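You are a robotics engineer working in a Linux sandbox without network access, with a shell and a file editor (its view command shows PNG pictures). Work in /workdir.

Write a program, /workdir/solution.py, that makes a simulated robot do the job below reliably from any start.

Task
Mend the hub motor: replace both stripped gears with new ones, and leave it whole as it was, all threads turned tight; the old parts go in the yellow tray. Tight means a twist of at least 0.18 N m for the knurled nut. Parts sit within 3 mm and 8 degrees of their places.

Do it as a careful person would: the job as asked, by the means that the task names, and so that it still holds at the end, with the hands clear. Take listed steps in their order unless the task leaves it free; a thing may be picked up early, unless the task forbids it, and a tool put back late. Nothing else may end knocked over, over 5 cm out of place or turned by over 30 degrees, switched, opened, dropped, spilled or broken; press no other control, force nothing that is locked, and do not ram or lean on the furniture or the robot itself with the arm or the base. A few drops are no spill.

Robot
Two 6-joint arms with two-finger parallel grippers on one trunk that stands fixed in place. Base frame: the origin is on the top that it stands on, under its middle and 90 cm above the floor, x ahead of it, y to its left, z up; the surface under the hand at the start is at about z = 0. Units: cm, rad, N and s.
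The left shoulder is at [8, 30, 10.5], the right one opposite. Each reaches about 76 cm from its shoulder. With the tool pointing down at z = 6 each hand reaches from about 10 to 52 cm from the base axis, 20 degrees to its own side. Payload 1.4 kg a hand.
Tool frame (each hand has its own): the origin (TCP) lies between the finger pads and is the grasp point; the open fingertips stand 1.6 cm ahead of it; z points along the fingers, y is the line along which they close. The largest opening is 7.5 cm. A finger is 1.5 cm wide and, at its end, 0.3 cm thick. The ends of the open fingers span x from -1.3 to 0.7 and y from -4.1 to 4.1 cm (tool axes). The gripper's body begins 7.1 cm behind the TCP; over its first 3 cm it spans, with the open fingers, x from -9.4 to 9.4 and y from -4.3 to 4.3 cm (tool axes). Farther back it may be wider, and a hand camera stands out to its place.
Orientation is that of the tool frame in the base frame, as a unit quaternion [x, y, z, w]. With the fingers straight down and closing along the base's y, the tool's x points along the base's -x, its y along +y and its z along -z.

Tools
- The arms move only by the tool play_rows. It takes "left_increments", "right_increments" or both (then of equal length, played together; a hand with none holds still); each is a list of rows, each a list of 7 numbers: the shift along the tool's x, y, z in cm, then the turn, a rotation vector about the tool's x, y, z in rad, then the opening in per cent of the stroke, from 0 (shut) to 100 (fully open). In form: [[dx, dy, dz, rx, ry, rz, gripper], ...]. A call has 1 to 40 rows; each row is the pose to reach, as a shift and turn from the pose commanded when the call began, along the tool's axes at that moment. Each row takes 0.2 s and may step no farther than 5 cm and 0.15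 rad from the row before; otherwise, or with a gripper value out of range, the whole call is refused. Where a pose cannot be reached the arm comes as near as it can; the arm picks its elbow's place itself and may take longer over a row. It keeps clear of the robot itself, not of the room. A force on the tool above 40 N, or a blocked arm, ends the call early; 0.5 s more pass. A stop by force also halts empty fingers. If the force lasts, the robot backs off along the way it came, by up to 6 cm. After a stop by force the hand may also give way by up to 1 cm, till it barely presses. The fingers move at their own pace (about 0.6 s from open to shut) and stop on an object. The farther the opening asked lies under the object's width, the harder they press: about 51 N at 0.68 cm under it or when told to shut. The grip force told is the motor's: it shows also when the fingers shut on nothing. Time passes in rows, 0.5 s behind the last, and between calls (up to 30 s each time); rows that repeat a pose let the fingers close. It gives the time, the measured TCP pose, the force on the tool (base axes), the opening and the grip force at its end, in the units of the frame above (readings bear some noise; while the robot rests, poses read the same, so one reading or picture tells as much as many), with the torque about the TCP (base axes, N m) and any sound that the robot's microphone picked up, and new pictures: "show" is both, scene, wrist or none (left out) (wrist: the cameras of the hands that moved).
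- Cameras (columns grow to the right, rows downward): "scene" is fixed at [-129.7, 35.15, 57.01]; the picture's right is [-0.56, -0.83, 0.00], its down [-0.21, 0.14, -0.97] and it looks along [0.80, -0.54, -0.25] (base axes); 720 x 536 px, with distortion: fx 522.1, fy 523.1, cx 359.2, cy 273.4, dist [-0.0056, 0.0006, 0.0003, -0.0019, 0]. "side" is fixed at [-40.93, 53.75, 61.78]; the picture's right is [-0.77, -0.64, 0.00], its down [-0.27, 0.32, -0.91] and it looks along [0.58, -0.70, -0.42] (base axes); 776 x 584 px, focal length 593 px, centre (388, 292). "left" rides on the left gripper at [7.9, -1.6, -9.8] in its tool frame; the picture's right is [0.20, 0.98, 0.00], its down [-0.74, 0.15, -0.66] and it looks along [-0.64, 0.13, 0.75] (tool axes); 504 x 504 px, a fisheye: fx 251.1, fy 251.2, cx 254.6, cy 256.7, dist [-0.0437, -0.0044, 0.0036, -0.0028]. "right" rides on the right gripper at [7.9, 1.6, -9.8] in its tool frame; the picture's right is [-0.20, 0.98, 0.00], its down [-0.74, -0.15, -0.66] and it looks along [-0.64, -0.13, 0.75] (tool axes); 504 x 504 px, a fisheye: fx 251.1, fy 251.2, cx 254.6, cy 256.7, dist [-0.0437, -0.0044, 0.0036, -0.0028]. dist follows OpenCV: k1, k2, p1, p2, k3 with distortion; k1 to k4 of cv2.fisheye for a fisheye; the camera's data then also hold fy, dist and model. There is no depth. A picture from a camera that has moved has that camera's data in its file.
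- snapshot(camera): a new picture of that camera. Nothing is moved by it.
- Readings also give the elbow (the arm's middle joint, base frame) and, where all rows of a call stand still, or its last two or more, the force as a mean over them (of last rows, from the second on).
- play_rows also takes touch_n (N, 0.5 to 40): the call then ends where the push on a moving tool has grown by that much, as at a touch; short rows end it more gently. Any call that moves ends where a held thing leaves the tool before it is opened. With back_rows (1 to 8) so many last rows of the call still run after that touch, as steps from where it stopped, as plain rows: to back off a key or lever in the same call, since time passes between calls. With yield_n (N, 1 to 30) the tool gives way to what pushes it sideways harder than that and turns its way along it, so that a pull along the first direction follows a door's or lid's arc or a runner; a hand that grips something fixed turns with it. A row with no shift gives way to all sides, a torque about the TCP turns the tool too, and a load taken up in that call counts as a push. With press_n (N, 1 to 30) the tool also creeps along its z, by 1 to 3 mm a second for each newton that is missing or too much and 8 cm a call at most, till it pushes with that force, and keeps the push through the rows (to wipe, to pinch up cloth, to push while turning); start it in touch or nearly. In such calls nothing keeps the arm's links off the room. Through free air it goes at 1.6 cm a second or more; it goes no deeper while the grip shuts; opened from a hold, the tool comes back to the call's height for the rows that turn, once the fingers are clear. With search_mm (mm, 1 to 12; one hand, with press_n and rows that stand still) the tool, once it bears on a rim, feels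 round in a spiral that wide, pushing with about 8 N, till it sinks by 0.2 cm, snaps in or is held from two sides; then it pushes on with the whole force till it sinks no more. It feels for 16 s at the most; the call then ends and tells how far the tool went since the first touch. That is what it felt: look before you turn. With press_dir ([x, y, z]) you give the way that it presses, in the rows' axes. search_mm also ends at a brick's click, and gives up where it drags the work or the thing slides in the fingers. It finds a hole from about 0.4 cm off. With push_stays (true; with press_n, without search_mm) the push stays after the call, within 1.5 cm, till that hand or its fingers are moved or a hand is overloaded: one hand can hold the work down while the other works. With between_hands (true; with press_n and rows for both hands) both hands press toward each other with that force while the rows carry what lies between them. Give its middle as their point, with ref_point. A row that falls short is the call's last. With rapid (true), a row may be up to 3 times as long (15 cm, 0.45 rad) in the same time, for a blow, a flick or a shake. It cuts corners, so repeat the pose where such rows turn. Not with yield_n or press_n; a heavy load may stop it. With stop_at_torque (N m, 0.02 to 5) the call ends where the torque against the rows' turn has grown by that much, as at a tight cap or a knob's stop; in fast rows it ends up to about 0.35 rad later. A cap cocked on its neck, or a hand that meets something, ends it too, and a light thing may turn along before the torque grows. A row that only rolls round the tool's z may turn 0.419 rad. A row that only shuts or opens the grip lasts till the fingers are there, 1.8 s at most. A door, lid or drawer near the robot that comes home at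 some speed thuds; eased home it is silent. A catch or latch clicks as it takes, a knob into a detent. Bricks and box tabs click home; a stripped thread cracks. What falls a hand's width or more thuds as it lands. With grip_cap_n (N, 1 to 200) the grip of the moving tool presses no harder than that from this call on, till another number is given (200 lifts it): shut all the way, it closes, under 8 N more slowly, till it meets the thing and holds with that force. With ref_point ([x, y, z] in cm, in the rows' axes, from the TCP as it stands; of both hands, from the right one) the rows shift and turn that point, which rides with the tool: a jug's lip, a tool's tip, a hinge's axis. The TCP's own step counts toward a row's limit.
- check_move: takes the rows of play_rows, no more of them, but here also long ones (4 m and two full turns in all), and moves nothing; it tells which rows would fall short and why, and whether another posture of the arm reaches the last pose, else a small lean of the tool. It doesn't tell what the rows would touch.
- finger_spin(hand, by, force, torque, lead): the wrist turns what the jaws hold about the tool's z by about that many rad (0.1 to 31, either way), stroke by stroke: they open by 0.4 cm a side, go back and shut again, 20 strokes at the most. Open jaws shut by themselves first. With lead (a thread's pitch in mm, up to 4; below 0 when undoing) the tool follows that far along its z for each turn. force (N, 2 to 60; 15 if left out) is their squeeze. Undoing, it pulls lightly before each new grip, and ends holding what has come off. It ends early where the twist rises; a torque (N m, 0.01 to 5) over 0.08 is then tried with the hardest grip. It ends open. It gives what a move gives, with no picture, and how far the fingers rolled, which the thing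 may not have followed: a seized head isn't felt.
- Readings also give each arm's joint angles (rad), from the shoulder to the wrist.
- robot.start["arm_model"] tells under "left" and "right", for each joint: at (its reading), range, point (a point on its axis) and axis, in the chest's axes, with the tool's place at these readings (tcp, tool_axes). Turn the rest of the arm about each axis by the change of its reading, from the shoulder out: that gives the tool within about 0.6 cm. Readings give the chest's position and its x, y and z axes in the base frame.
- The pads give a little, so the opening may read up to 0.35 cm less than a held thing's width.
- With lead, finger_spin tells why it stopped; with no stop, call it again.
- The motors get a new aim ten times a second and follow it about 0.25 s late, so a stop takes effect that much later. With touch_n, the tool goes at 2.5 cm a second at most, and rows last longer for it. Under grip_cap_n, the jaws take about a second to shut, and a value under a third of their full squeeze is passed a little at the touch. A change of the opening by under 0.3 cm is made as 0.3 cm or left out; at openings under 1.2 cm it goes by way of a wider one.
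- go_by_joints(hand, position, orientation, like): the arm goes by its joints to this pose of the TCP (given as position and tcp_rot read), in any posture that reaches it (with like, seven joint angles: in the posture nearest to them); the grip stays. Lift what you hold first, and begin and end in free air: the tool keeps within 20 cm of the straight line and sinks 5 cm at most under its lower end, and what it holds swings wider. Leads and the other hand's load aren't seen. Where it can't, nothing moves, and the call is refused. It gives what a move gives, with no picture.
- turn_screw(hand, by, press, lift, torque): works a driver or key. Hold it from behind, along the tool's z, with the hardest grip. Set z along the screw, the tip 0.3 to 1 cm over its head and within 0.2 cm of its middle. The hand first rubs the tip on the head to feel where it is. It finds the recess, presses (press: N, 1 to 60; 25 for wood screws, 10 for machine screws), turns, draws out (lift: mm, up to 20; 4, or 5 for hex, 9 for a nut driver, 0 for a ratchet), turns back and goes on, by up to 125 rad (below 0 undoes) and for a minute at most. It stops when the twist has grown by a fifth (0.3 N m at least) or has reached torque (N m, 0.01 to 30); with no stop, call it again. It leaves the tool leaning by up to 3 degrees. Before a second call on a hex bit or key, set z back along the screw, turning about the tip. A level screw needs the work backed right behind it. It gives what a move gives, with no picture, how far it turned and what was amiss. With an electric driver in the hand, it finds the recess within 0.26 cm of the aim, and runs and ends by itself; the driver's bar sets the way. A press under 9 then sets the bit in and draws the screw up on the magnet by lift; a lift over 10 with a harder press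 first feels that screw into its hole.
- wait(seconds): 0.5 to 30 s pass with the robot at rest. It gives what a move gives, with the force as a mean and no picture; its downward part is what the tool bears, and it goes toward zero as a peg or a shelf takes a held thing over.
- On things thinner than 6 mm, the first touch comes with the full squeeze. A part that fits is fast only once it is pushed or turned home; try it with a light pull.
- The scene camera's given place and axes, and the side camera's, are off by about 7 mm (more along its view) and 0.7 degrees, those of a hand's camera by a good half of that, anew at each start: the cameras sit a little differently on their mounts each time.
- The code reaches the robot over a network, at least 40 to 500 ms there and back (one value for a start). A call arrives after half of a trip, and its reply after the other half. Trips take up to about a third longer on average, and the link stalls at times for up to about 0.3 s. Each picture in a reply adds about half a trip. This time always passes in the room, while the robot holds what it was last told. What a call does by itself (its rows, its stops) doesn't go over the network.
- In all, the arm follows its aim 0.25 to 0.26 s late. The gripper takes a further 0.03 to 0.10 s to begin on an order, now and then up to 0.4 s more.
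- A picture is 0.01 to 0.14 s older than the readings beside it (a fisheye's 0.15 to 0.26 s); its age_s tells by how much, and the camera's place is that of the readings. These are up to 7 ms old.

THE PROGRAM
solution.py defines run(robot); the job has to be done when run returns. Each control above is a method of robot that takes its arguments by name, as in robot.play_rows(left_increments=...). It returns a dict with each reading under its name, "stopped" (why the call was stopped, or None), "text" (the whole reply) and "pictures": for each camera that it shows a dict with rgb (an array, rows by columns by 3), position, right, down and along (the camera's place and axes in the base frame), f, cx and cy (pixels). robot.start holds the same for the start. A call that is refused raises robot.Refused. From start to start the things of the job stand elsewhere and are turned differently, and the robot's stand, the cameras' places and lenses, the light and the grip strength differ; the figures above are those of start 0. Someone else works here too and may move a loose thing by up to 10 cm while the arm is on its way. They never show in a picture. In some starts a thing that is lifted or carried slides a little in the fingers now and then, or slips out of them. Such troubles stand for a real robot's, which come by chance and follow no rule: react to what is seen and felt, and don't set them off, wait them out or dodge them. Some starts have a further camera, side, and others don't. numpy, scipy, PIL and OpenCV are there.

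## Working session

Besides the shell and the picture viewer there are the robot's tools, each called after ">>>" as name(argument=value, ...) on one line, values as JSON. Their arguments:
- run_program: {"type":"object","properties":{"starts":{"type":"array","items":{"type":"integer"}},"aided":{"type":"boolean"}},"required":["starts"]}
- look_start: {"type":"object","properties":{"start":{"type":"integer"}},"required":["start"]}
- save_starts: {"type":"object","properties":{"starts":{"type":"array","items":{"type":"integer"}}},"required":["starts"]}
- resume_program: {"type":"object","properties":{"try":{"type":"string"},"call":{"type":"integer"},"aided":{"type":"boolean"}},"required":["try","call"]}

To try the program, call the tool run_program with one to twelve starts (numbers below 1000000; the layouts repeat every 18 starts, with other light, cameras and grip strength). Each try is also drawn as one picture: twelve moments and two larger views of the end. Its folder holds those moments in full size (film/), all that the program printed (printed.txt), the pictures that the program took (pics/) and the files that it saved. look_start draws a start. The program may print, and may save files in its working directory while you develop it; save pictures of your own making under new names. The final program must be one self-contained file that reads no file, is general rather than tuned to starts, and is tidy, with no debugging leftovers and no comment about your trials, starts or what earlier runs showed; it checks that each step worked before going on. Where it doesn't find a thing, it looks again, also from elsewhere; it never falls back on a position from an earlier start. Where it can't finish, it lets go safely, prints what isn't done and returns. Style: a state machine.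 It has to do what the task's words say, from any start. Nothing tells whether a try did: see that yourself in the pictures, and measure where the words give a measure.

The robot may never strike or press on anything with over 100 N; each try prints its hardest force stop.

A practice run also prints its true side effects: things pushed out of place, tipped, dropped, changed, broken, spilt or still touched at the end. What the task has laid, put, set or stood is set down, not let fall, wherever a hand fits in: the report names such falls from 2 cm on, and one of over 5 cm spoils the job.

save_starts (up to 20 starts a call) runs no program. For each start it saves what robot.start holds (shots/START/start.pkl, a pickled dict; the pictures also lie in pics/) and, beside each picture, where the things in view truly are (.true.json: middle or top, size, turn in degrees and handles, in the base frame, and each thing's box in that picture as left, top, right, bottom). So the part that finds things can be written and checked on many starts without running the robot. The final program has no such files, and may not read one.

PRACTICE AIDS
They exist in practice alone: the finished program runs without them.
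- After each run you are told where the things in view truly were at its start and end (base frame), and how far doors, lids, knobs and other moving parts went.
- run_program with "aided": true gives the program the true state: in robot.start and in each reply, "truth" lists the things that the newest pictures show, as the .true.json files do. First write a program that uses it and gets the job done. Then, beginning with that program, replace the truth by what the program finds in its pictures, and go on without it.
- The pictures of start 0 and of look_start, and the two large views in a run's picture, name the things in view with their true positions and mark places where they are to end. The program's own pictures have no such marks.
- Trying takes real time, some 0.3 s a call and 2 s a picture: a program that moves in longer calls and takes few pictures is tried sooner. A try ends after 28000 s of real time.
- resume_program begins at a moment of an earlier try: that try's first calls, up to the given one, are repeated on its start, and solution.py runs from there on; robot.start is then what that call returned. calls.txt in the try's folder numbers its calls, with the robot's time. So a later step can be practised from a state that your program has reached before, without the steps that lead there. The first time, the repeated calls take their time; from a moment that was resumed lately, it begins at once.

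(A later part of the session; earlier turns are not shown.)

View /workdir/pics/m.png

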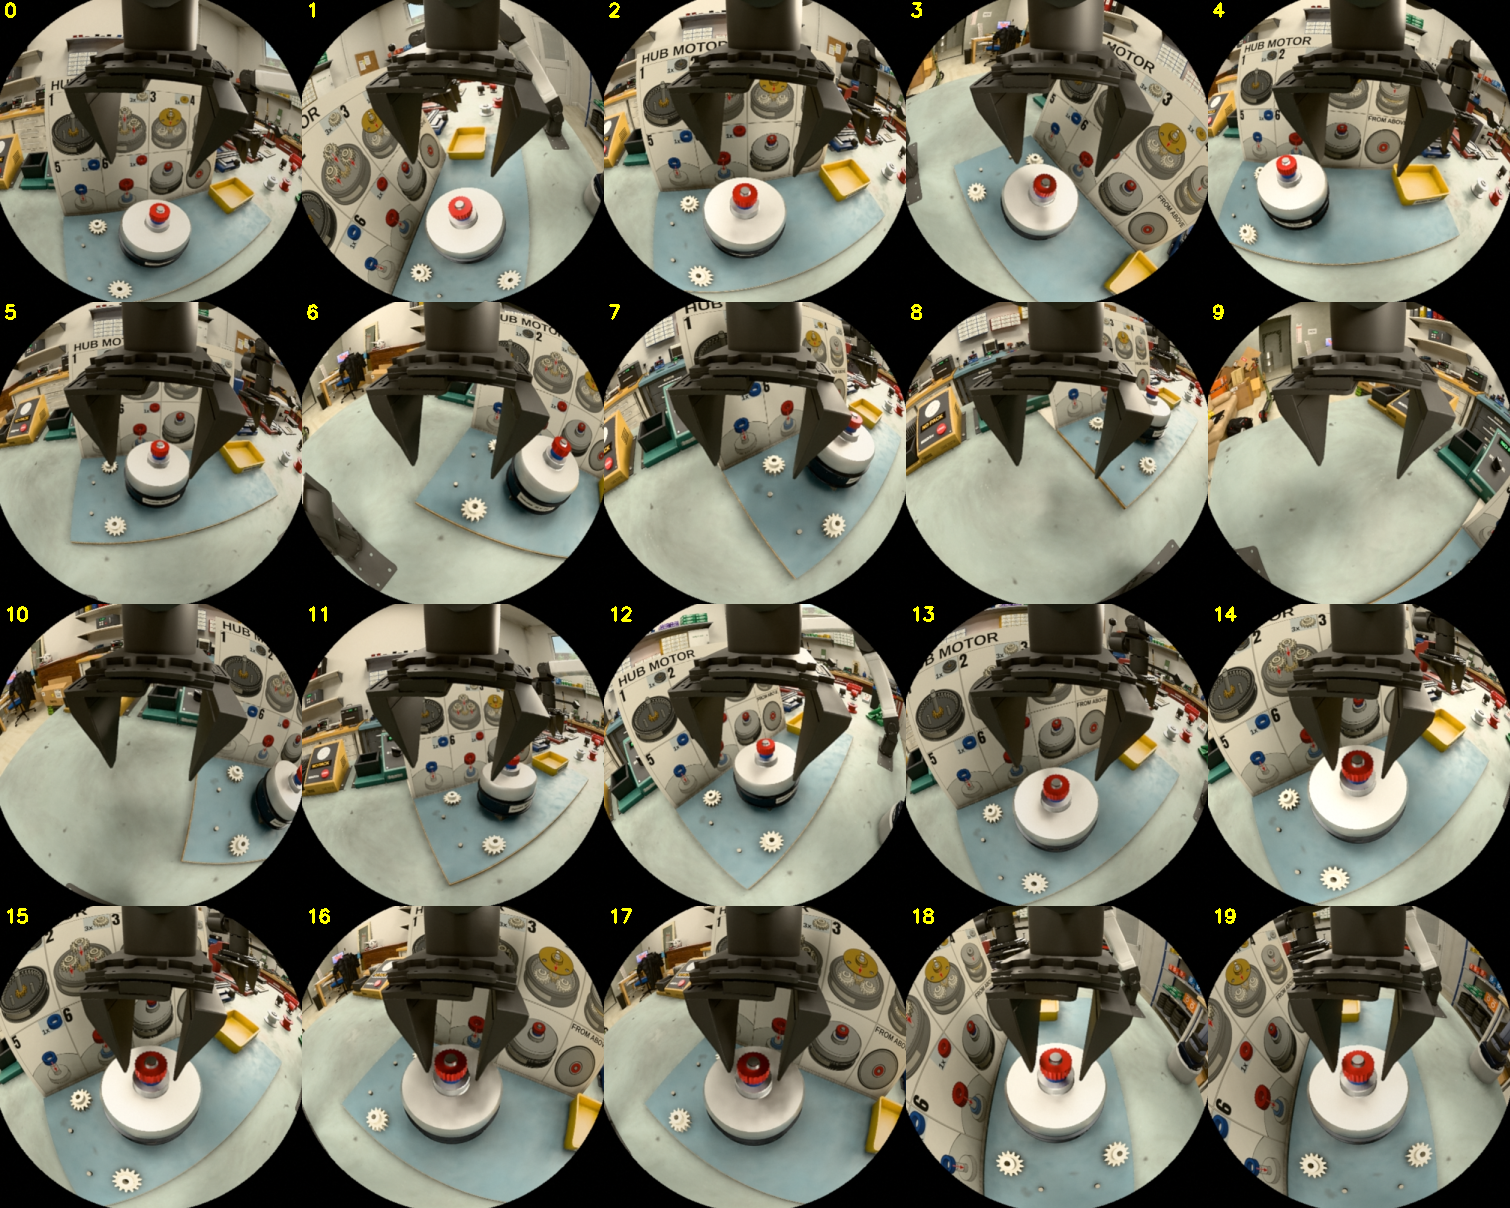

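>>> run_program(starts=[1,2,3,4,5,7,9,10,12,15,16,17], aided=true)

```text
start 1: the program ran to its end; ended at 52 s after 37 calls; force stops 0; side effects: none; picture: runs/022_start1/film.png
truly, at the start (base frame, cm): planet gear middle [20.5, 17.4, 2.2], turned -88.0 degrees; planet gear middle [23.3, 26.3, 1.0], turned -117.0 degrees; motor cover middle [31.8, 6.3, 8.6], turned -90.0 degrees; seal spacer middle [31.8, 6.3, 10.9], turned -90.0 degrees; knurled nut middle [31.8, 6.3, 11.9], turned -90.0 degrees; yellow tray top [36.2, -21.1, 1.6], turned -90.0 degrees; scrap tray middle [36.2, -21.1, 2.7], turned -90.0 degrees; crimp press sliding table middle [54.0, -36.0, 3.8], slid to 12.0 (shut 0.0, open 12.0); wheel hub bearing middle [32.0, -47.0, 4.1], slid to 0.0 (shut 0.0, open 0.7); programmer start button middle [56.0, -18.2, 4.8], slid to -0.0 (shut 0.0, open 0.3); wheel hub middle [32.0, -47.0, 1.9], turned 0.0 degrees; motor shell middle [31.8, 6.3, 7.3], turned -90.0 degrees; programmer speed limit dial middle [59.5, -12.2, 6.6], turned to 0.0 degrees (shut 0.0, open 120.0); crimp press ram middle [66.5, -36.0, 16.7], slid to -0.0 (shut 0.0, open 3.6); pack charger mode dial middle [58.8, 25.3, 7.4], turned to 0.0 degrees (shut 0.0, open 120.0); pack charger start button middle [57.7, 18.3, 6.2], slid to -0.0 (shut 0.0, open 0.3)
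truly, at the end (base frame, cm): planet gear middle [20.5, 17.4, 2.2], turned -88.0 degrees; planet gear middle [23.3, 26.3, 1.0], turned -117.0 degrees; motor cover middle [31.8, 6.3, 8.6], turned -90.0 degrees; knurled nut middle [31.8, 6.3, 11.9], turned -90.0 degrees; yellow tray top [36.2, -21.1, 1.6], turned -90.0 degrees; scrap tray middle [36.2, -21.1, 2.7], turned -90.0 degrees; crimp press sliding table middle [54.0, -36.0, 3.8], slid to 12.0 (shut 0.0, open 12.0); wheel hub bearing middle [32.0, -47.0, 4.1], slid to 0.0 (shut 0.0, open 0.7); programmer start button middle [56.0, -18.2, 4.8], slid to -0.0 (shut 0.0, open 0.3); wheel hub middle [32.0, -47.0, 1.9], turned 0.0 degrees; programmer speed limit dial middle [59.5, -12.2, 6.6], turned to 0.0 degrees (shut 0.0, open 120.0); crimp press ram middle [66.5, -36.0, 16.7], slid to -0.0 (shut 0.0, open 3.6); wheel hub bearing middle [26.0, -56.0, 4.1], slid to 0.0 (shut 0.0, open 0.7); motor repair board middle [31.4, -1.9, 1.4], turned -90.0 degrees; wheel hub middle [26.0, -56.0, 1.9], turned 0.0 degrees; load tester load button middle [56.3, 51.3, 5.8], slid to -0.0 (shut 0.0, open 0.3)
truly, parts that move: crimp press sliding table slides from 0 (shut) to 120 (open) mm: 120 at the start, 120 to 120 on the way, 120 at the end; wheel hub bearing slides from 0 (shut) to 7 (open) mm: 0 at the start, 0 to 0 on the way, 0 at the end; programmer start button slides from 0 (shut) to 3 (open) mm: -0 at the start, -0 to -0 on the way, -0 at the end; programmer speed limit dial turns from 0 (shut) to 120 (open) degrees: 0 at the start, 0 to 0 on the way, 0 at the end; crimp press ram slides from 0 (shut) to 36 (open) mm: -0 at the start, -0 to -0 on the way, -0 at the end; pack charger mode dial turns from 0 (shut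) to 120 (open) degrees: 0 at the start, 0 to 0 on the way, 0 at the end; pack charger start button slides from 0 (shut) to 3 (open) mm: -0 at the start, -0 to -0 on the way, -0 at the end; load tester load button slides from 0 (shut) to 3 (open) mm: -0 at the start, -0 to -0 on the way, -0 at the end

start 2: the program ran to its end; ended at 51 s after 37 calls; force stops 0; side effects: none; picture: runs/022_start2/film.png
truly, at the start (base frame, cm): planet gear middle [22.1, 16.7, 2.2], turned 19.0 degrees; planet gear middle [30.6, 15.6, 2.2], turned -65.0 degrees; motor cover middle [31.8, 6.3, 8.6], turned -90.0 degrees; seal spacer middle [31.8, 6.3, 10.9], turned -90.0 degrees; knurled nut middle [31.8, 6.3, 11.9], turned -90.0 degrees; yellow tray top [36.2, -21.1, 1.6], turned -90.0 degrees; scrap tray middle [36.2, -21.1, 2.7], turned -90.0 degrees; crimp press sliding table middle [54.0, -36.0, 3.8], slid to 12.0 (shut 0.0, open 12.0); wheel hub bearing middle [32.0, -47.0, 4.1], slid to 0.0 (shut 0.0, open 0.7); programmer start button middle [56.0, -18.2, 4.8], slid to -0.0 (shut 0.0, open 0.3); wheel hub middle [32.0, -47.0, 1.9], turned 0.0 degrees; motor shell middle [31.8, 6.3, 7.3], turned -90.0 degrees; programmer speed limit dial middle [59.5, -12.2, 6.6], turned to 0.0 degrees (shut 0.0, open 120.0); crimp press ram middle [66.5, -36.0, 16.7], slid to -0.0 (shut 0.0, open 3.6); pack charger mode dial middle [58.8, 25.3, 7.4], turned to 0.0 degrees (shut 0.0, open 120.0); pack charger start button middle [57.7, 18.3, 6.2], slid to -0.0 (shut 0.0, open 0.3)
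truly, at the end (base frame, cm): planet gear middle [22.1, 16.7, 2.2], turned 19.0 degrees; planet gear middle [30.6, 15.6, 2.2], turned -65.0 degrees; motor cover middle [31.8, 6.3, 8.6], turned -90.0 degrees; knurled nut middle [31.8, 6.3, 11.9], turned -90.0 degrees; yellow tray top [36.2, -21.1, 1.6], turned -90.0 degrees; scrap tray middle [36.2, -21.1, 2.7], turned -90.0 degrees; crimp press sliding table middle [54.0, -36.0, 3.8], slid to 12.0 (shut 0.0, open 12.0); wheel hub bearing middle [32.0, -47.0, 4.1], slid to 0.0 (shut 0.0, open 0.7); programmer start button middle [56.0, -18.2, 4.8], slid to -0.0 (shut 0.0, open 0.3); wheel hub middle [32.0, -47.0, 1.9], turned 0.0 degrees; programmer speed limit dial middle [59.5, -12.2, 6.6], turned to 0.0 degrees (shut 0.0, open 120.0); crimp press ram middle [66.5, -36.0, 16.7], slid to -0.0 (shut 0.0, open 3.6); wheel hub bearing middle [26.0, -56.0, 4.1], slid to 0.0 (shut 0.0, open 0.7); wheel hub middle [26.0, -56.0, 1.9], turned 0.0 degrees; motor repair board middle [31.4, -1.9, 1.4], turned -90.0 degrees; load tester load button middle [56.3, 51.3, 5.8], slid to -0.0 (shut 0.0, open 0.3)
truly, parts that move: crimp press sliding table slides from 0 (shut) to 120 (open) mm: 120 at the start, 120 to 120 on the way, 120 at the end; wheel hub bearing slides from 0 (shut) to 7 (open) mm: 0 at the start, 0 to 0 on the way, 0 at the end; programmer start button slides from 0 (shut) to 3 (open) mm: -0 at the start, -0 to -0 on the way, -0 at the end; programmer speed limit dial turns from 0 (shut) to 120 (open) degrees: 0 at the start, 0 to 0 on the way, 0 at the end; crimp press ram slides from 0 (shut) to 36 (open) mm: -0 at the start, -0 to -0 on the way, -0 at the end; pack charger mode dial turns from 0 (shut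) to 120 (open) degrees: 0 at the start, 0 to 0 on the way, 0 at the end; pack charger start button slides from 0 (shut) to 3 (open) mm: -0 at the start, -0 to -0 on the way, -0 at the end; load tester load button slides from 0 (shut) to 3 (open) mm: -0 at the start, -0 to -0 on the way, -0 at the end

start 3: the program ran to its end; ended at 52 s after 37 calls; force stops 0; side effects: none; picture: runs/022_start3/film.png
truly, at the start (base frame, cm): planet gear middle [21.1, 20.7, 2.2], turned -162.0 degrees; planet gear middle [29.2, 16.6, 2.2], turned 6.0 degrees; motor cover middle [31.8, 6.3, 8.6], turned -90.0 degrees; seal spacer middle [31.8, 6.3, 10.9], turned -90.0 degrees; knurled nut middle [31.8, 6.3, 11.9], turned -90.0 degrees; yellow tray top [36.2, -21.1, 1.6], turned -90.0 degrees; scrap tray middle [36.2, -21.1, 2.7], turned -90.0 degrees; crimp press sliding table middle [54.0, -36.0, 3.8], slid to 12.0 (shut 0.0, open 12.0); wheel hub bearing middle [32.0, -47.0, 4.1], slid to 0.0 (shut 0.0, open 0.7); wheel hub middle [32.0, -47.0, 1.9], turned 0.0 degrees; motor shell middle [31.8, 6.3, 7.3], turned -90.0 degrees; programmer speed limit dial middle [59.5, -12.2, 6.6], turned to 0.0 degrees (shut 0.0, open 120.0); crimp press ram middle [66.5, -36.0, 16.7], slid to -0.0 (shut 0.0, open 3.6); pack charger mode dial middle [58.8, 25.3, 7.4], turned to 0.0 degrees (shut 0.0, open 120.0); pack charger start button middle [57.7, 18.3, 6.2], slid to -0.0 (shut 0.0, open 0.3); wheel hub bearing middle [26.0, -56.0, 4.1], slid to 0.0 (shut 0.0, open 0.7)
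truly, at the end (base frame, cm): planet gear middle [21.1, 20.7, 2.2], turned -162.0 degrees; planet gear middle [29.2, 16.6, 2.2], turned 6.0 degrees; motor cover middle [31.8, 6.3, 8.6], turned -90.0 degrees; knurled nut middle [31.8, 6.3, 11.9], turned -90.0 degrees; yellow tray top [36.2, -21.1, 1.6], turned -90.0 degrees; scrap tray middle [36.2, -21.1, 2.7], turned -90.0 degrees; crimp press sliding table middle [54.0, -36.0, 3.8], slid to 12.0 (shut 0.0, open 12.0); wheel hub bearing middle [32.0, -47.0, 4.1], slid to 0.0 (shut 0.0, open 0.7); wheel hub middle [32.0, -47.0, 1.9], turned 0.0 degrees; programmer speed limit dial middle [59.5, -12.2, 6.6], turned to 0.0 degrees (shut 0.0, open 120.0); crimp press ram middle [66.5, -36.0, 16.7], slid to -0.0 (shut 0.0, open 3.6); wheel hub bearing middle [26.0, -56.0, 4.1], slid to 0.0 (shut 0.0, open 0.7); motor repair board middle [31.4, -1.9, 1.4], turned -90.0 degrees; wheel hub middle [26.0, -56.0, 1.9], turned 0.0 degrees; load tester load button middle [56.3, 51.3, 5.8], slid to -0.0 (shut 0.0, open 0.3); motor leaflet middle [48.2, 3.0, 14.9], turned -90.0 degrees
truly, parts that move: crimp press sliding table slides from 0 (shut) to 120 (open) mm: 120 at the start, 120 to 120 on the way, 120 at the end; wheel hub bearing slides from 0 (shut) to 7 (open) mm: 0 at the start, 0 to 0 on the way, 0 at the end; programmer speed limit dial turns from 0 (shut) to 120 (open) degrees: 0 at the start, 0 to 0 on the way, 0 at the end; crimp press ram slides from 0 (shut) to 36 (open) mm: -0 at the start, -0 to -0 on the way, -0 at the end; pack charger mode dial turns from 0 (shut) to 120 (open) degrees: 0 at the start, 0 to 0 on the way, 0 at the end; pack charger start button slides from 0 (shut) to 3 (open) mm: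 -0 at the start, -0 to -0 on the way, -0 at the end; load tester load button slides from 0 (shut) to 3 (open) mm: -0 at the start, -0 to -0 on the way, -0 at the end

start 4: the program ran to its end; ended at 1 s after 2 calls; force stops 0; side effects: none; picture: runs/022_start4/film.png
truly, at the start (base frame, cm): planet gear middle [25.3, 23.1, 2.2], turned 157.0 degrees; planet gear middle [36.9, 17.4, 2.2], turned -56.0 degrees; motor cover middle [31.8, 6.3, 8.6], turned -90.0 degrees; seal spacer middle [31.8, 6.3, 10.9], turned -90.0 degrees; knurled nut middle [31.8, 6.3, 11.9], turned -90.0 degrees; yellow tray top [36.2, -21.1, 1.6], turned -90.0 degrees; scrap tray middle [36.2, -21.1, 2.7], turned -90.0 degrees; crimp press sliding table middle [54.0, -36.0, 3.8], slid to 12.0 (shut 0.0, open 12.0); wheel hub bearing middle [32.0, -47.0, 4.1], slid to 0.0 (shut 0.0, open 0.7); wheel hub middle [32.0, -47.0, 1.9], turned 0.0 degrees; motor shell middle [31.8, 6.3, 7.3], turned -90.0 degrees; crimp press ram middle [66.5, -36.0, 16.7], slid to -0.0 (shut 0.0, open 3.6); pack charger mode dial middle [58.8, 25.3, 7.4], turned to 0.0 degrees (shut 0.0, open 120.0); wheel hub bearing middle [26.0, -56.0, 4.1], slid to 0.0 (shut 0.0, open 0.7); motor leaflet middle [48.2, 3.0, 14.9], turned -90.0 degrees; motor repair board middle [31.4, -1.9, 1.4], turned -90.0 degrees
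truly, at the end (base frame, cm): planet gear middle [25.3, 23.1, 2.2], turned 157.0 degrees; planet gear middle [36.9, 17.4, 2.2], turned -56.0 degrees; motor cover middle [31.8, 6.3, 8.6], turned -90.0 degrees; seal spacer middle [31.8, 6.3, 10.9], turned -90.0 degrees; knurled nut middle [31.8, 6.3, 11.9], turned -90.0 degrees; yellow tray top [36.2, -21.1, 1.6], turned -90.0 degrees; scrap tray middle [36.2, -21.1, 2.7], turned -90.0 degrees; crimp press sliding table middle [54.0, -36.0, 3.8], slid to 12.0 (shut 0.0, open 12.0); wheel hub bearing middle [32.0, -47.0, 4.1], slid to 0.0 (shut 0.0, open 0.7); wheel hub middle [32.0, -47.0, 1.9], turned 0.0 degrees; motor shell middle [31.8, 6.3, 7.3], turned -90.0 degrees; crimp press ram middle [66.5, -36.0, 16.7], slid to -0.0 (shut 0.0, open 3.6); pack charger mode dial middle [58.8, 25.3, 7.4], turned to 0.0 degrees (shut 0.0, open 120.0); wheel hub bearing middle [26.0, -56.0, 4.1], slid to 0.0 (shut 0.0, open 0.7); motor leaflet middle [48.2, 3.0, 14.9], turned -90.0 degrees; motor repair board middle [31.4, -1.9, 1.4], turned -90.0 degrees
truly, parts that move: crimp press sliding table slides from 0 (shut) to 120 (open) mm: 120 at the start, 120 to 120 on the way, 120 at the end; wheel hub bearing slides from 0 (shut) to 7 (open) mm: 0 at the start, 0 to 0 on the way, 0 at the end; crimp press ram slides from 0 (shut) to 36 (open) mm: -0 at the start, -0 to -0 on the way, -0 at the end; pack charger mode dial turns from 0 (shut) to 120 (open) degrees: 0 at the start, 0 to 0 on the way, 0 at the end
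FAILED Refused('100.13333333333334 is not a number from 0 to 100')

start 5: the program ran to its end; ended at 61 s after 37 calls; force stops 0; side effects: none; picture: runs/022_start5/film.png
truly, at the start (base frame, cm): planet gear middle [19.8, 9.1, 2.0], turned 83.0 degrees; planet gear middle [24.0, 21.2, 2.2], turned -46.0 degrees; motor cover middle [31.8, 6.3, 8.6], turned -90.0 degrees; seal spacer middle [31.8, 6.3, 10.9], turned -90.0 degrees; knurled nut middle [31.8, 6.3, 11.9], turned -90.0 degrees; yellow tray top [36.2, -21.1, 1.6], turned -90.0 degrees; scrap tray middle [36.2, -21.1, 2.7], turned -90.0 degrees; crimp press sliding table middle [54.0, -36.0, 3.8], slid to 12.0 (shut 0.0, open 12.0); wheel hub bearing middle [32.0, -47.0, 4.1], slid to 0.0 (shut 0.0, open 0.7); programmer start button middle [56.0, -18.2, 4.8], slid to -0.0 (shut 0.0, open 0.3); wheel hub middle [32.0, -47.0, 1.9], turned 0.0 degrees; motor shell middle [31.8, 6.3, 7.3], turned -90.0 degrees; programmer speed limit dial middle [59.5, -12.2, 6.6], turned to 0.0 degrees (shut 0.0, open 120.0); crimp press ram middle [66.5, -36.0, 16.7], slid to -0.0 (shut 0.0, open 3.6); pack charger mode dial middle [58.8, 25.3, 7.4], turned to 0.0 degrees (shut 0.0, open 120.0); pack charger start button middle [57.7, 18.3, 6.2], slid to -0.0 (shut 0.0, open 0.3)
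truly, at the end (base frame, cm): planet gear middle [19.8, 9.1, 2.0], turned 83.0 degrees; planet gear middle [24.0, 21.2, 2.2], turned -46.0 degrees; motor cover middle [31.8, 6.3, 8.6], turned -90.0 degrees; knurled nut middle [31.8, 6.3, 11.9], turned -90.0 degrees; yellow tray top [36.2, -21.1, 1.6], turned -90.0 degrees; scrap tray middle [36.2, -21.1, 2.7], turned -90.0 degrees; crimp press sliding table middle [54.0, -36.0, 3.8], slid to 12.0 (shut 0.0, open 12.0); wheel hub bearing middle [32.0, -47.0, 4.1], slid to 0.0 (shut 0.0, open 0.7); programmer start button middle [56.0, -18.2, 4.8], slid to -0.0 (shut 0.0, open 0.3); wheel hub middle [32.0, -47.0, 1.9], turned 0.0 degrees; programmer speed limit dial middle [59.5, -12.2, 6.6], turned to 0.0 degrees (shut 0.0, open 120.0); crimp press ram middle [66.5, -36.0, 16.7], slid to -0.0 (shut 0.0, open 3.6); wheel hub bearing middle [26.0, -56.0, 4.1], slid to 0.0 (shut 0.0, open 0.7); wheel hub middle [26.0, -56.0, 1.9], turned 0.0 degrees; motor repair board middle [31.4, -1.9, 1.4], turned -90.0 degrees; load tester load button middle [56.3, 51.3, 5.8], slid to -0.0 (shut 0.0, open 0.3)
truly, parts that move: crimp press sliding table slides from 0 (shut) to 120 (open) mm: 120 at the start, 120 to 120 on the way, 120 at the end; wheel hub bearing slides from 0 (shut) to 7 (open) mm: 0 at the start, 0 to 0 on the way, 0 at the end; programmer start button slides from 0 (shut) to 3 (open) mm: -0 at the start, -0 to -0 on the way, -0 at the end; programmer speed limit dial turns from 0 (shut) to 120 (open) degrees: 0 at the start, 0 to 0 on the way, 0 at the end; crimp press ram slides from 0 (shut) to 36 (open) mm: -0 at the start, -0 to -0 on the way, -0 at the end; pack charger mode dial turns from 0 (shut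) to 120 (open) degrees: 0 at the start, 0 to 0 on the way, 0 at the end; pack charger start button slides from 0 (shut) to 3 (open) mm: -0 at the start, -0 to -0 on the way, -0 at the end; load tester load button slides from 0 (shut) to 3 (open) mm: -0 at the start, -0 to -0 on the way, -0 at the end

start 7: the program ran to its end; ended at 1 s after 2 calls; force stops 0; side effects: none; picture: runs/022_start7/film.png
truly, at the start (base frame, cm): planet gear middle [21.3, 17.7, 2.2], turned -176.0 degrees; planet gear middle [29.6, 26.1, 1.0], turned -55.0 degrees; motor cover middle [31.8, 6.3, 8.6], turned -90.0 degrees; seal spacer middle [31.8, 6.3, 10.9], turned -90.0 degrees; knurled nut middle [31.8, 6.3, 11.9], turned -90.0 degrees; yellow tray top [36.2, -21.1, 1.6], turned -90.0 degrees; scrap tray middle [36.2, -21.1, 2.7], turned -90.0 degrees; crimp press sliding table middle [54.0, -36.0, 3.8], slid to 12.0 (shut 0.0, open 12.0); wheel hub bearing middle [32.0, -47.0, 4.1], slid to 0.0 (shut 0.0, open 0.7); programmer start button middle [56.0, -18.2, 4.8], slid to -0.0 (shut 0.0, open 0.3); wheel hub middle [32.0, -47.0, 1.9], turned 0.0 degrees; motor shell middle [31.8, 6.3, 7.3], turned -90.0 degrees; programmer speed limit dial middle [59.5, -12.2, 6.6], turned to 0.0 degrees (shut 0.0, open 120.0); crimp press ram middle [66.5, -36.0, 16.7], slid to -0.0 (shut 0.0, open 3.6); pack charger mode dial middle [58.8, 25.3, 7.4], turned to 0.0 degrees (shut 0.0, open 120.0); pack charger start button middle [57.7, 18.3, 6.2], slid to -0.0 (shut 0.0, open 0.3)
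truly, at the end (base frame, cm): planet gear middle [21.3, 17.7, 2.2], turned -176.0 degrees; planet gear middle [29.6, 26.1, 1.0], turned -55.0 degrees; motor cover middle [31.8, 6.3, 8.6], turned -90.0 degrees; seal spacer middle [31.8, 6.3, 10.9], turned -90.0 degrees; knurled nut middle [31.8, 6.3, 11.9], turned -90.0 degrees; yellow tray top [36.2, -21.1, 1.6], turned -90.0 degrees; scrap tray middle [36.2, -21.1, 2.7], turned -90.0 degrees; crimp press sliding table middle [54.0, -36.0, 3.8], slid to 12.0 (shut 0.0, open 12.0); wheel hub bearing middle [32.0, -47.0, 4.1], slid to 0.0 (shut 0.0, open 0.7); programmer start button middle [56.0, -18.2, 4.8], slid to -0.0 (shut 0.0, open 0.3); wheel hub middle [32.0, -47.0, 1.9], turned 0.0 degrees; motor shell middle [31.8, 6.3, 7.3], turned -90.0 degrees; programmer speed limit dial middle [59.5, -12.2, 6.6], turned to 0.0 degrees (shut 0.0, open 120.0); crimp press ram middle [66.5, -36.0, 16.7], slid to -0.0 (shut 0.0, open 3.6); pack charger mode dial middle [58.8, 25.3, 7.4], turned to 0.0 degrees (shut 0.0, open 120.0); pack charger start button middle [57.7, 18.3, 6.2], slid to -0.0 (shut 0.0, open 0.3)
truly, parts that move: crimp press sliding table slides from 0 (shut) to 120 (open) mm: 120 at the start, 120 to 120 on the way, 120 at the end; wheel hub bearing slides from 0 (shut) to 7 (open) mm: 0 at the start, 0 to 0 on the way, 0 at the end; programmer start button slides from 0 (shut) to 3 (open) mm: -0 at the start, -0 to -0 on the way, -0 at the end; programmer speed limit dial turns from 0 (shut) to 120 (open) degrees: 0 at the start, 0 to 0 on the way, 0 at the end; crimp press ram slides from 0 (shut) to 36 (open) mm: -0 at the start, -0 to -0 on the way, -0 at the end; pack charger mode dial turns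 from 0 (shut) to 120 (open) degrees: 0 at the start, 0 to 0 on the way, 0 at the end; pack charger start button slides from 0 (shut) to 3 (open) mm: -0 at the start, -0 to -0 on the way, -0 at the end
FAILED Refused('100.13333333333334 is not a number from 0 to 100')

start 9: the program ran to its end; ended at 64 s after 37 calls; force stops 0; side effects: none; picture: runs/022_start9/film.png
truly, at the start (base frame, cm): planet gear middle [25.8, 26.2, 1.0], turned 134.0 degrees; planet gear middle [21.6, 16.1, 2.2], turned 41.0 degrees; motor cover middle [31.8, 6.3, 8.6], turned -90.0 degrees; seal spacer middle [31.8, 6.3, 10.9], turned -90.0 degrees; knurled nut middle [31.8, 6.3, 11.9], turned -90.0 degrees; yellow tray top [36.2, -21.1, 1.6], turned -90.0 degrees; scrap tray middle [36.2, -21.1, 2.7], turned -90.0 degrees; crimp press sliding table middle [54.0, -36.0, 3.8], slid to 12.0 (shut 0.0, open 12.0); wheel hub bearing middle [32.0, -47.0, 4.1], slid to 0.0 (shut 0.0, open 0.7); wheel hub middle [32.0, -47.0, 1.9], turned 0.0 degrees; motor shell middle [31.8, 6.3, 7.3], turned -90.0 degrees; programmer speed limit dial middle [59.5, -12.2, 6.6], turned to 0.0 degrees (shut 0.0, open 120.0); crimp press ram middle [66.5, -36.0, 16.7], slid to -0.0 (shut 0.0, open 3.6); pack charger mode dial middle [58.8, 25.3, 7.4], turned to 0.0 degrees (shut 0.0, open 120.0); wheel hub bearing middle [26.0, -56.0, 4.1], slid to 0.0 (shut 0.0, open 0.7); motor leaflet middle [48.2, 3.0, 14.9], turned -90.0 degrees
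truly, at the end (base frame, cm): planet gear middle [25.8, 26.2, 1.0], turned 134.0 degrees; planet gear middle [21.6, 16.1, 2.2], turned 41.0 degrees; motor cover middle [31.8, 6.3, 8.6], turned -90.0 degrees; knurled nut middle [31.8, 6.3, 11.9], turned -90.0 degrees; yellow tray top [36.2, -21.1, 1.6], turned -90.0 degrees; scrap tray middle [36.2, -21.1, 2.7], turned -90.0 degrees; crimp press sliding table middle [54.0, -36.0, 3.8], slid to 12.0 (shut 0.0, open 12.0); wheel hub bearing middle [32.0, -47.0, 4.1], slid to 0.0 (shut 0.0, open 0.7); wheel hub middle [32.0, -47.0, 1.9], turned 0.0 degrees; programmer speed limit dial middle [59.5, -12.2, 6.6], turned to 0.0 degrees (shut 0.0, open 120.0); crimp press ram middle [66.5, -36.0, 16.7], slid to -0.0 (shut 0.0, open 3.6); wheel hub bearing middle [26.0, -56.0, 4.1], slid to 0.0 (shut 0.0, open 0.7); motor repair board middle [31.4, -1.9, 1.4], turned -90.0 degrees; wheel hub middle [26.0, -56.0, 1.9], turned 0.0 degrees; load tester load button middle [56.3, 51.3, 5.8], slid to -0.0 (shut 0.0, open 0.3); motor leaflet middle [48.2, 3.0, 14.9], turned -90.0 degrees
truly, parts that move: crimp press sliding table slides from 0 (shut) to 120 (open) mm: 120 at the start, 120 to 120 on the way, 120 at the end; wheel hub bearing slides from 0 (shut) to 7 (open) mm: 0 at the start, 0 to 0 on the way, 0 at the end; programmer speed limit dial turns from 0 (shut) to 120 (open) degrees: 0 at the start, 0 to 0 on the way, 0 at the end; crimp press ram slides from 0 (shut) to 36 (open) mm: -0 at the start, -0 to -0 on the way, -0 at the end; pack charger mode dial turns from 0 (shut) to 120 (open) degrees: 0 at the start, 0 to 0 on the way, 0 at the end; load tester load button slides from 0 (shut) to 3 (open) mm: -0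 at the start, -0 to -0 on the way, -0 at the end

start 10: the program ran to its end; ended at 43 s after 27 calls; force stops 0; side effects: none; picture: runs/022_start10/film.png
truly, at the start (base frame, cm): planet gear middle [24.3, 21.3, 2.2], turned -12.0 degrees; planet gear middle [30.4, 20.7, 2.2], turned 175.0 degrees; motor cover middle [31.8, 6.3, 8.6], turned -90.0 degrees; seal spacer middle [31.8, 6.3, 10.9], turned -90.0 degrees; knurled nut middle [31.8, 6.3, 11.9], turned -90.0 degrees; yellow tray top [36.2, -21.1, 1.6], turned -90.0 degrees; scrap tray middle [36.2, -21.1, 2.7], turned -90.0 degrees; crimp press sliding table middle [54.0, -36.0, 3.8], slid to 12.0 (shut 0.0, open 12.0); wheel hub bearing middle [32.0, -47.0, 4.1], slid to 0.0 (shut 0.0, open 0.7); wheel hub middle [32.0, -47.0, 1.9], turned 0.0 degrees; motor shell middle [31.8, 6.3, 7.3], turned -90.0 degrees; programmer speed limit dial middle [59.5, -12.2, 6.6], turned to 0.0 degrees (shut 0.0, open 120.0); crimp press ram middle [66.5, -36.0, 16.7], slid to -0.0 (shut 0.0, open 3.6); pack charger mode dial middle [58.8, 25.3, 7.4], turned to 0.0 degrees (shut 0.0, open 120.0); pack charger start button middle [57.7, 18.3, 6.2], slid to -0.0 (shut 0.0, open 0.3); wheel hub bearing middle [26.0, -56.0, 4.1], slid to 0.0 (shut 0.0, open 0.7)
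truly, at the end (base frame, cm): planet gear middle [24.3, 21.3, 2.2], turned -12.0 degrees; planet gear middle [30.4, 20.7, 2.2], turned 175.0 degrees; motor cover middle [31.8, 6.3, 8.6], turned -90.0 degrees; seal spacer middle [31.8, 6.3, 10.9], turned -90.0 degrees; knurled nut middle [31.8, 6.3, 11.9], turned -90.0 degrees; yellow tray top [36.2, -21.1, 1.6], turned -90.0 degrees; scrap tray middle [36.2, -21.1, 2.7], turned -90.0 degrees; motor shell middle [31.8, 6.3, 7.3], turned -90.0 degrees; crimp press sliding table middle [54.0, -36.0, 3.8], slid to 12.0 (shut 0.0, open 12.0); wheel hub bearing middle [32.0, -47.0, 4.1], slid to 0.0 (shut 0.0, open 0.7); wheel hub middle [32.0, -47.0, 1.9], turned 0.0 degrees; motor repair board middle [31.4, -1.9, 1.4], turned -90.0 degrees; motor leaflet middle [48.2, 3.0, 14.9], turned -90.0 degrees; programmer speed limit dial middle [59.5, -12.2, 6.6], turned to 0.0 degrees (shut 0.0, open 120.0); crimp press ram middle [66.5, -36.0, 16.7], slid to -0.0 (shut 0.0, open 3.6); wheel hub bearing middle [26.0, -56.0, 4.1], slid to 0.0 (shut 0.0, open 0.7)
truly, parts that move: crimp press sliding table slides from 0 (shut) to 120 (open) mm: 120 at the start, 120 to 120 on the way, 120 at the end; wheel hub bearing slides from 0 (shut) to 7 (open) mm: 0 at the start, 0 to 0 on the way, 0 at the end; programmer speed limit dial turns from 0 (shut) to 120 (open) degrees: 0 at the start, 0 to 0 on the way, 0 at the end; crimp press ram slides from 0 (shut) to 36 (open) mm: -0 at the start, -0 to -0 on the way, -0 at the end; pack charger mode dial turns from 0 (shut) to 120 (open) degrees: 0 at the start, 0 to 0 on the way, 0 at the end; pack charger start button slides from 0 (shut) to 3 (open) mm: -0 at the start, -0 to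 -0 on the way, -0 at the end; crimp press lever turns from 0 (shut) to 75 (open) degrees: -0 at the start, -0 to -0 on the way, -0 at the end; load tester load button slides from 0 (shut) to 3 (open) mm: -0 at the start, -0 to -0 on the way, -0 at the end
FAILED Setback("the pictures do not agree with the arm's readings")

start 12: the program ran to its end; ended at 50 s after 37 calls; force stops 0; side effects: none; picture: runs/022_start12/film.png
truly, at the start (base frame, cm): planet gear middle [28.2, 21.2, 2.2], turned 176.0 degrees; planet gear middle [38.0, 15.8, 2.2], turned -102.0 degrees; motor cover middle [31.8, 6.3, 8.6], turned -90.0 degrees; seal spacer middle [31.8, 6.3, 10.9], turned -90.0 degrees; knurled nut middle [31.8, 6.3, 11.9], turned -90.0 degrees; yellow tray top [36.2, -21.1, 1.6], turned -90.0 degrees; scrap tray middle [36.2, -21.1, 2.7], turned -90.0 degrees; crimp press sliding table middle [54.0, -36.0, 3.8], slid to 12.0 (shut 0.0, open 12.0); wheel hub bearing middle [32.0, -47.0, 4.1], slid to 0.0 (shut 0.0, open 0.7); wheel hub middle [32.0, -47.0, 1.9], turned 0.0 degrees; motor shell middle [31.8, 6.3, 7.3], turned -90.0 degrees; programmer speed limit dial middle [59.5, -12.2, 6.6], turned to 0.0 degrees (shut 0.0, open 120.0); crimp press ram middle [66.5, -36.0, 16.7], slid to -0.0 (shut 0.0, open 3.6); pack charger mode dial middle [58.8, 25.3, 7.4], turned to 0.0 degrees (shut 0.0, open 120.0); pack charger start button middle [57.7, 18.3, 6.2], slid to -0.0 (shut 0.0, open 0.3); wheel hub bearing middle [26.0, -56.0, 4.1], slid to 0.0 (shut 0.0, open 0.7)
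truly, at the end (base frame, cm): planet gear middle [28.2, 21.2, 2.2], turned 176.0 degrees; planet gear middle [38.0, 15.8, 2.2], turned -102.0 degrees; motor cover middle [31.8, 6.3, 8.6], turned -90.0 degrees; seal spacer middle [31.8, 6.3, 10.9], turned -90.0 degrees; knurled nut middle [31.8, 6.3, 11.9], turned -90.0 degrees; yellow tray top [36.2, -21.1, 1.6], turned -90.0 degrees; scrap tray middle [36.2, -21.1, 2.7], turned -90.0 degrees; crimp press sliding table middle [54.0, -36.0, 3.8], slid to 12.0 (shut 0.0, open 12.0); wheel hub bearing middle [32.0, -47.0, 4.1], slid to 0.0 (shut 0.0, open 0.7); wheel hub middle [32.0, -47.0, 1.9], turned 0.0 degrees; programmer speed limit dial middle [59.5, -12.2, 6.6], turned to 0.0 degrees (shut 0.0, open 120.0); crimp press ram middle [66.5, -36.0, 16.7], slid to -0.0 (shut 0.0, open 3.6); wheel hub bearing middle [26.0, -56.0, 4.1], slid to 0.0 (shut 0.0, open 0.7); wheel hub middle [26.0, -56.0, 1.9], turned 0.0 degrees; motor repair board middle [31.4, -1.9, 1.4], turned -90.0 degrees; service bench left top drawer middle [13.7, 46.0, -16.6], slid to 0.0 (shut 0.0, open 36.8)
truly, parts that move: crimp press sliding table slides from 0 (shut) to 120 (open) mm: 120 at the start, 120 to 120 on the way, 120 at the end; wheel hub bearing slides from 0 (shut) to 7 (open) mm: 0 at the start, 0 to 0 on the way, 0 at the end; programmer speed limit dial turns from 0 (shut) to 120 (open) degrees: 0 at the start, 0 to 0 on the way, 0 at the end; crimp press ram slides from 0 (shut) to 36 (open) mm: -0 at the start, -0 to -0 on the way, -0 at the end; pack charger mode dial turns from 0 (shut) to 120 (open) degrees: 0 at the start, 0 to 0 on the way, 0 at the end; pack charger start button slides from 0 (shut) to 3 (open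) mm: -0 at the start, -0 to -0 on the way, -0 at the end; load tester load button slides from 0 (shut) to 3 (open) mm: -0 at the start, -0 to -0 on the way, -0 at the end; service bench left top drawer slides from 0 (shut) to 368 (open) mm: 0 at the start, 0 to 0 on the way, 0 at the end

start 15: the program ran to its end; ended at 2 s after 2 calls; force stops 0; side effects: none; picture: runs/022_start15/film.png
truly, at the start (base frame, cm): planet gear middle [25.9, 21.9, 2.2], turned 174.0 degrees; planet gear middle [33.9, 19.6, 2.2], turned -39.0 degrees; motor cover middle [31.8, 6.3, 8.6], turned -90.0 degrees; seal spacer middle [31.8, 6.3, 10.9], turned -90.0 degrees; knurled nut middle [31.8, 6.3, 11.9], turned -90.0 degrees; yellow tray top [36.2, -21.1, 1.6], turned -90.0 degrees; scrap tray middle [36.2, -21.1, 2.7], turned -90.0 degrees; crimp press sliding table middle [54.0, -36.0, 3.8], slid to 12.0 (shut 0.0, open 12.0); wheel hub bearing middle [32.0, -47.0, 4.1], slid to 0.0 (shut 0.0, open 0.7); programmer start button middle [56.0, -18.2, 4.8], slid to -0.0 (shut 0.0, open 0.3); wheel hub middle [32.0, -47.0, 1.9], turned 0.0 degrees; motor shell middle [31.8, 6.3, 7.3], turned -90.0 degrees; programmer speed limit dial middle [59.5, -12.2, 6.6], turned to 0.0 degrees (shut 0.0, open 120.0); crimp press ram middle [66.5, -36.0, 16.7], slid to -0.0 (shut 0.0, open 3.6); pack charger mode dial middle [58.8, 25.3, 7.4], turned to 0.0 degrees (shut 0.0, open 120.0); pack charger start button middle [57.7, 18.3, 6.2], slid to -0.0 (shut 0.0, open 0.3)
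truly, at the end (base frame, cm): planet gear middle [25.9, 21.9, 2.2], turned 174.0 degrees; planet gear middle [33.9, 19.6, 2.2], turned -39.0 degrees; motor cover middle [31.8, 6.3, 8.6], turned -90.0 degrees; seal spacer middle [31.8, 6.3, 10.9], turned -90.0 degrees; knurled nut middle [31.8, 6.3, 11.9], turned -90.0 degrees; yellow tray top [36.2, -21.1, 1.6], turned -90.0 degrees; scrap tray middle [36.2, -21.1, 2.7], turned -90.0 degrees; crimp press sliding table middle [54.0, -36.0, 3.8], slid to 12.0 (shut 0.0, open 12.0); wheel hub bearing middle [32.0, -47.0, 4.1], slid to 0.0 (shut 0.0, open 0.7); programmer start button middle [56.0, -18.2, 4.8], slid to -0.0 (shut 0.0, open 0.3); wheel hub middle [32.0, -47.0, 1.9], turned 0.0 degrees; motor shell middle [31.8, 6.3, 7.3], turned -90.0 degrees; programmer speed limit dial middle [59.5, -12.2, 6.6], turned to 0.0 degrees (shut 0.0, open 120.0); crimp press ram middle [66.5, -36.0, 16.7], slid to -0.0 (shut 0.0, open 3.6); pack charger mode dial middle [58.8, 25.3, 7.4], turned to 0.0 degrees (shut 0.0, open 120.0); pack charger start button middle [57.7, 18.3, 6.2], slid to -0.0 (shut 0.0, open 0.3)
truly, parts that move: crimp press sliding table slides from 0 (shut) to 120 (open) mm: 120 at the start, 120 to 120 on the way, 120 at the end; wheel hub bearing slides from 0 (shut) to 7 (open) mm: 0 at the start, 0 to 0 on the way, 0 at the end; programmer start button slides from 0 (shut) to 3 (open) mm: -0 at the start, -0 to -0 on the way, -0 at the end; programmer speed limit dial turns from 0 (shut) to 120 (open) degrees: 0 at the start, 0 to 0 on the way, 0 at the end; crimp press ram slides from 0 (shut) to 36 (open) mm: -0 at the start, -0 to -0 on the way, -0 at the end; pack charger mode dial turns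 from 0 (shut) to 120 (open) degrees: 0 at the start, 0 to 0 on the way, 0 at the end; pack charger start button slides from 0 (shut) to 3 (open) mm: -0 at the start, -0 to -0 on the way, -0 at the end
FAILED Refused('100.13333333333334 is not a number from 0 to 100')

start 16: the program ran to its end; ended at 54 s after 37 calls; force stops 0; side effects: none; picture: runs/022_start16/film.png
truly, at the start (base frame, cm): planet gear middle [29.9, 18.5, 2.2], turned 100.0 degrees; planet gear middle [34.8, 15.4, 2.2], turned -77.0 degrees; motor cover middle [31.8, 6.3, 8.6], turned -90.0 degrees; seal spacer middle [31.8, 6.3, 10.9], turned -90.0 degrees; knurled nut middle [31.8, 6.3, 11.9], turned -90.0 degrees; yellow tray top [36.2, -21.1, 1.6], turned -90.0 degrees; scrap tray middle [36.2, -21.1, 2.7], turned -90.0 degrees; crimp press sliding table middle [54.0, -36.0, 3.8], slid to 12.0 (shut 0.0, open 12.0); wheel hub bearing middle [32.0, -47.0, 4.1], slid to 0.0 (shut 0.0, open 0.7); programmer start button middle [56.0, -18.2, 4.8], slid to -0.0 (shut 0.0, open 0.3); wheel hub middle [32.0, -47.0, 1.9], turned 0.0 degrees; motor shell middle [31.8, 6.3, 7.3], turned -90.0 degrees; programmer speed limit dial middle [59.5, -12.2, 6.6], turned to 0.0 degrees (shut 0.0, open 120.0); crimp press ram middle [66.5, -36.0, 16.7], slid to -0.0 (shut 0.0, open 3.6); pack charger mode dial middle [58.8, 25.3, 7.4], turned to 0.0 degrees (shut 0.0, open 120.0); pack charger start button middle [57.7, 18.3, 6.2], slid to -0.0 (shut 0.0, open 0.3)
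truly, at the end (base frame, cm): planet gear middle [29.9, 18.5, 2.2], turned 100.0 degrees; planet gear middle [34.8, 15.4, 2.2], turned -77.0 degrees; motor cover middle [31.8, 6.3, 8.6], turned -90.0 degrees; seal spacer middle [31.8, 6.3, 10.9], turned -90.0 degrees; knurled nut middle [31.8, 6.3, 11.9], turned -90.0 degrees; yellow tray top [36.2, -21.1, 1.6], turned -90.0 degrees; scrap tray middle [36.2, -21.1, 2.7], turned -90.0 degrees; crimp press sliding table middle [54.0, -36.0, 3.8], slid to 12.0 (shut 0.0, open 12.0); wheel hub bearing middle [32.0, -47.0, 4.1], slid to 0.0 (shut 0.0, open 0.7); programmer start button middle [56.0, -18.2, 4.8], slid to -0.0 (shut 0.0, open 0.3); wheel hub middle [32.0, -47.0, 1.9], turned 0.0 degrees; programmer speed limit dial middle [59.5, -12.2, 6.6], turned to 0.0 degrees (shut 0.0, open 120.0); crimp press ram middle [66.5, -36.0, 16.7], slid to -0.0 (shut 0.0, open 3.6); wheel hub bearing middle [26.0, -56.0, 4.1], slid to 0.0 (shut 0.0, open 0.7); motor repair board middle [31.4, -1.9, 1.4], turned -90.0 degrees; wheel hub middle [26.0, -56.0, 1.9], turned 0.0 degrees
truly, parts that move: crimp press sliding table slides from 0 (shut) to 120 (open) mm: 120 at the start, 120 to 120 on the way, 120 at the end; wheel hub bearing slides from 0 (shut) to 7 (open) mm: 0 at the start, 0 to 0 on the way, 0 at the end; programmer start button slides from 0 (shut) to 3 (open) mm: -0 at the start, -0 to -0 on the way, -0 at the end; programmer speed limit dial turns from 0 (shut) to 120 (open) degrees: 0 at the start, 0 to 0 on the way, 0 at the end; crimp press ram slides from 0 (shut) to 36 (open) mm: -0 at the start, -0 to -0 on the way, -0 at the end; pack charger mode dial turns from 0 (shut) to 120 (open) degrees: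 0 at the start, 0 to 0 on the way, 0 at the end; pack charger start button slides from 0 (shut) to 3 (open) mm: -0 at the start, -0 to -0 on the way, -0 at the end

start 17: the program ran to its end; ended at 57 s after 37 calls; force stops 0; side effects: none; picture: runs/022_start17/film.png
truly, at the start (base frame, cm): planet gear middle [23.7, 22.9, 2.2], turned 32.0 degrees; planet gear middle [33.8, 19.5, 2.2], turned 122.0 degrees; motor cover middle [31.8, 6.3, 8.6], turned -90.0 degrees; seal spacer middle [31.8, 6.3, 10.9], turned -90.0 degrees; knurled nut middle [31.8, 6.3, 11.9], turned -90.0 degrees; yellow tray top [36.2, -21.1, 1.6], turned -90.0 degrees; scrap tray middle [36.2, -21.1, 2.7], turned -90.0 degrees; crimp press sliding table middle [54.0, -36.0, 3.8], slid to 12.0 (shut 0.0, open 12.0); wheel hub bearing middle [32.0, -47.0, 4.1], slid to 0.0 (shut 0.0, open 0.7); wheel hub middle [32.0, -47.0, 1.9], turned 0.0 degrees; motor shell middle [31.8, 6.3, 7.3], turned -90.0 degrees; programmer speed limit dial middle [59.5, -12.2, 6.6], turned to 0.0 degrees (shut 0.0, open 120.0); crimp press ram middle [66.5, -36.0, 16.7], slid to -0.0 (shut 0.0, open 3.6); pack charger mode dial middle [58.8, 25.3, 7.4], turned to 0.0 degrees (shut 0.0, open 120.0); wheel hub bearing middle [26.0, -56.0, 4.1], slid to 0.0 (shut 0.0, open 0.7); motor leaflet middle [48.2, 3.0, 14.9], turned -90.0 degrees
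truly, at the end (base frame, cm): planet gear middle [23.7, 22.9, 2.2], turned 32.0 degrees; planet gear middle [33.8, 19.5, 2.2], turned 122.0 degrees; motor cover middle [31.8, 6.3, 8.6], turned -90.0 degrees; knurled nut middle [31.8, 6.3, 11.9], turned -90.0 degrees; yellow tray top [36.2, -21.1, 1.6], turned -90.0 degrees; scrap tray middle [36.2, -21.1, 2.7], turned -90.0 degrees; crimp press sliding table middle [54.0, -36.0, 3.8], slid to 12.0 (shut 0.0, open 12.0); wheel hub bearing middle [32.0, -47.0, 4.1], slid to 0.0 (shut 0.0, open 0.7); wheel hub middle [32.0, -47.0, 1.9], turned 0.0 degrees; programmer speed limit dial middle [59.5, -12.2, 6.6], turned to 0.0 degrees (shut 0.0, open 120.0); crimp press ram middle [66.5, -36.0, 16.7], slid to -0.0 (shut 0.0, open 3.6); wheel hub bearing middle [26.0, -56.0, 4.1], slid to 0.0 (shut 0.0, open 0.7); wheel hub middle [26.0, -56.0, 1.9], turned 0.0 degrees; motor repair board middle [31.4, -1.9, 1.4], turned -90.0 degrees; load tester load button middle [56.3, 51.3, 5.8], slid to -0.0 (shut 0.0, open 0.3); crimp press lever middle [67.4, -40.8, 27.5], turned to -0.0 degrees (shut 0.0, open 75.0)
truly, parts that move: crimp press sliding table slides from 0 (shut) to 120 (open) mm: 120 at the start, 120 to 120 on the way, 120 at the end; wheel hub bearing slides from 0 (shut) to 7 (open) mm: 0 at the start, 0 to 0 on the way, 0 at the end; programmer speed limit dial turns from 0 (shut) to 120 (open) degrees: 0 at the start, 0 to 0 on the way, 0 at the end; crimp press ram slides from 0 (shut) to 36 (open) mm: -0 at the start, -0 to -0 on the way, -0 at the end; pack charger mode dial turns from 0 (shut) to 120 (open) degrees: 0 at the start, 0 to 0 on the way, 0 at the end; load tester load button slides from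 0 (shut) to 3 (open) mm: -0 at the start, -0 to -0 on the way, -0 at the end; crimp press lever turns from 0 (shut) to 75 (open) degrees: -0 at the start, -0 to -0 on the way, -0 at the end
```

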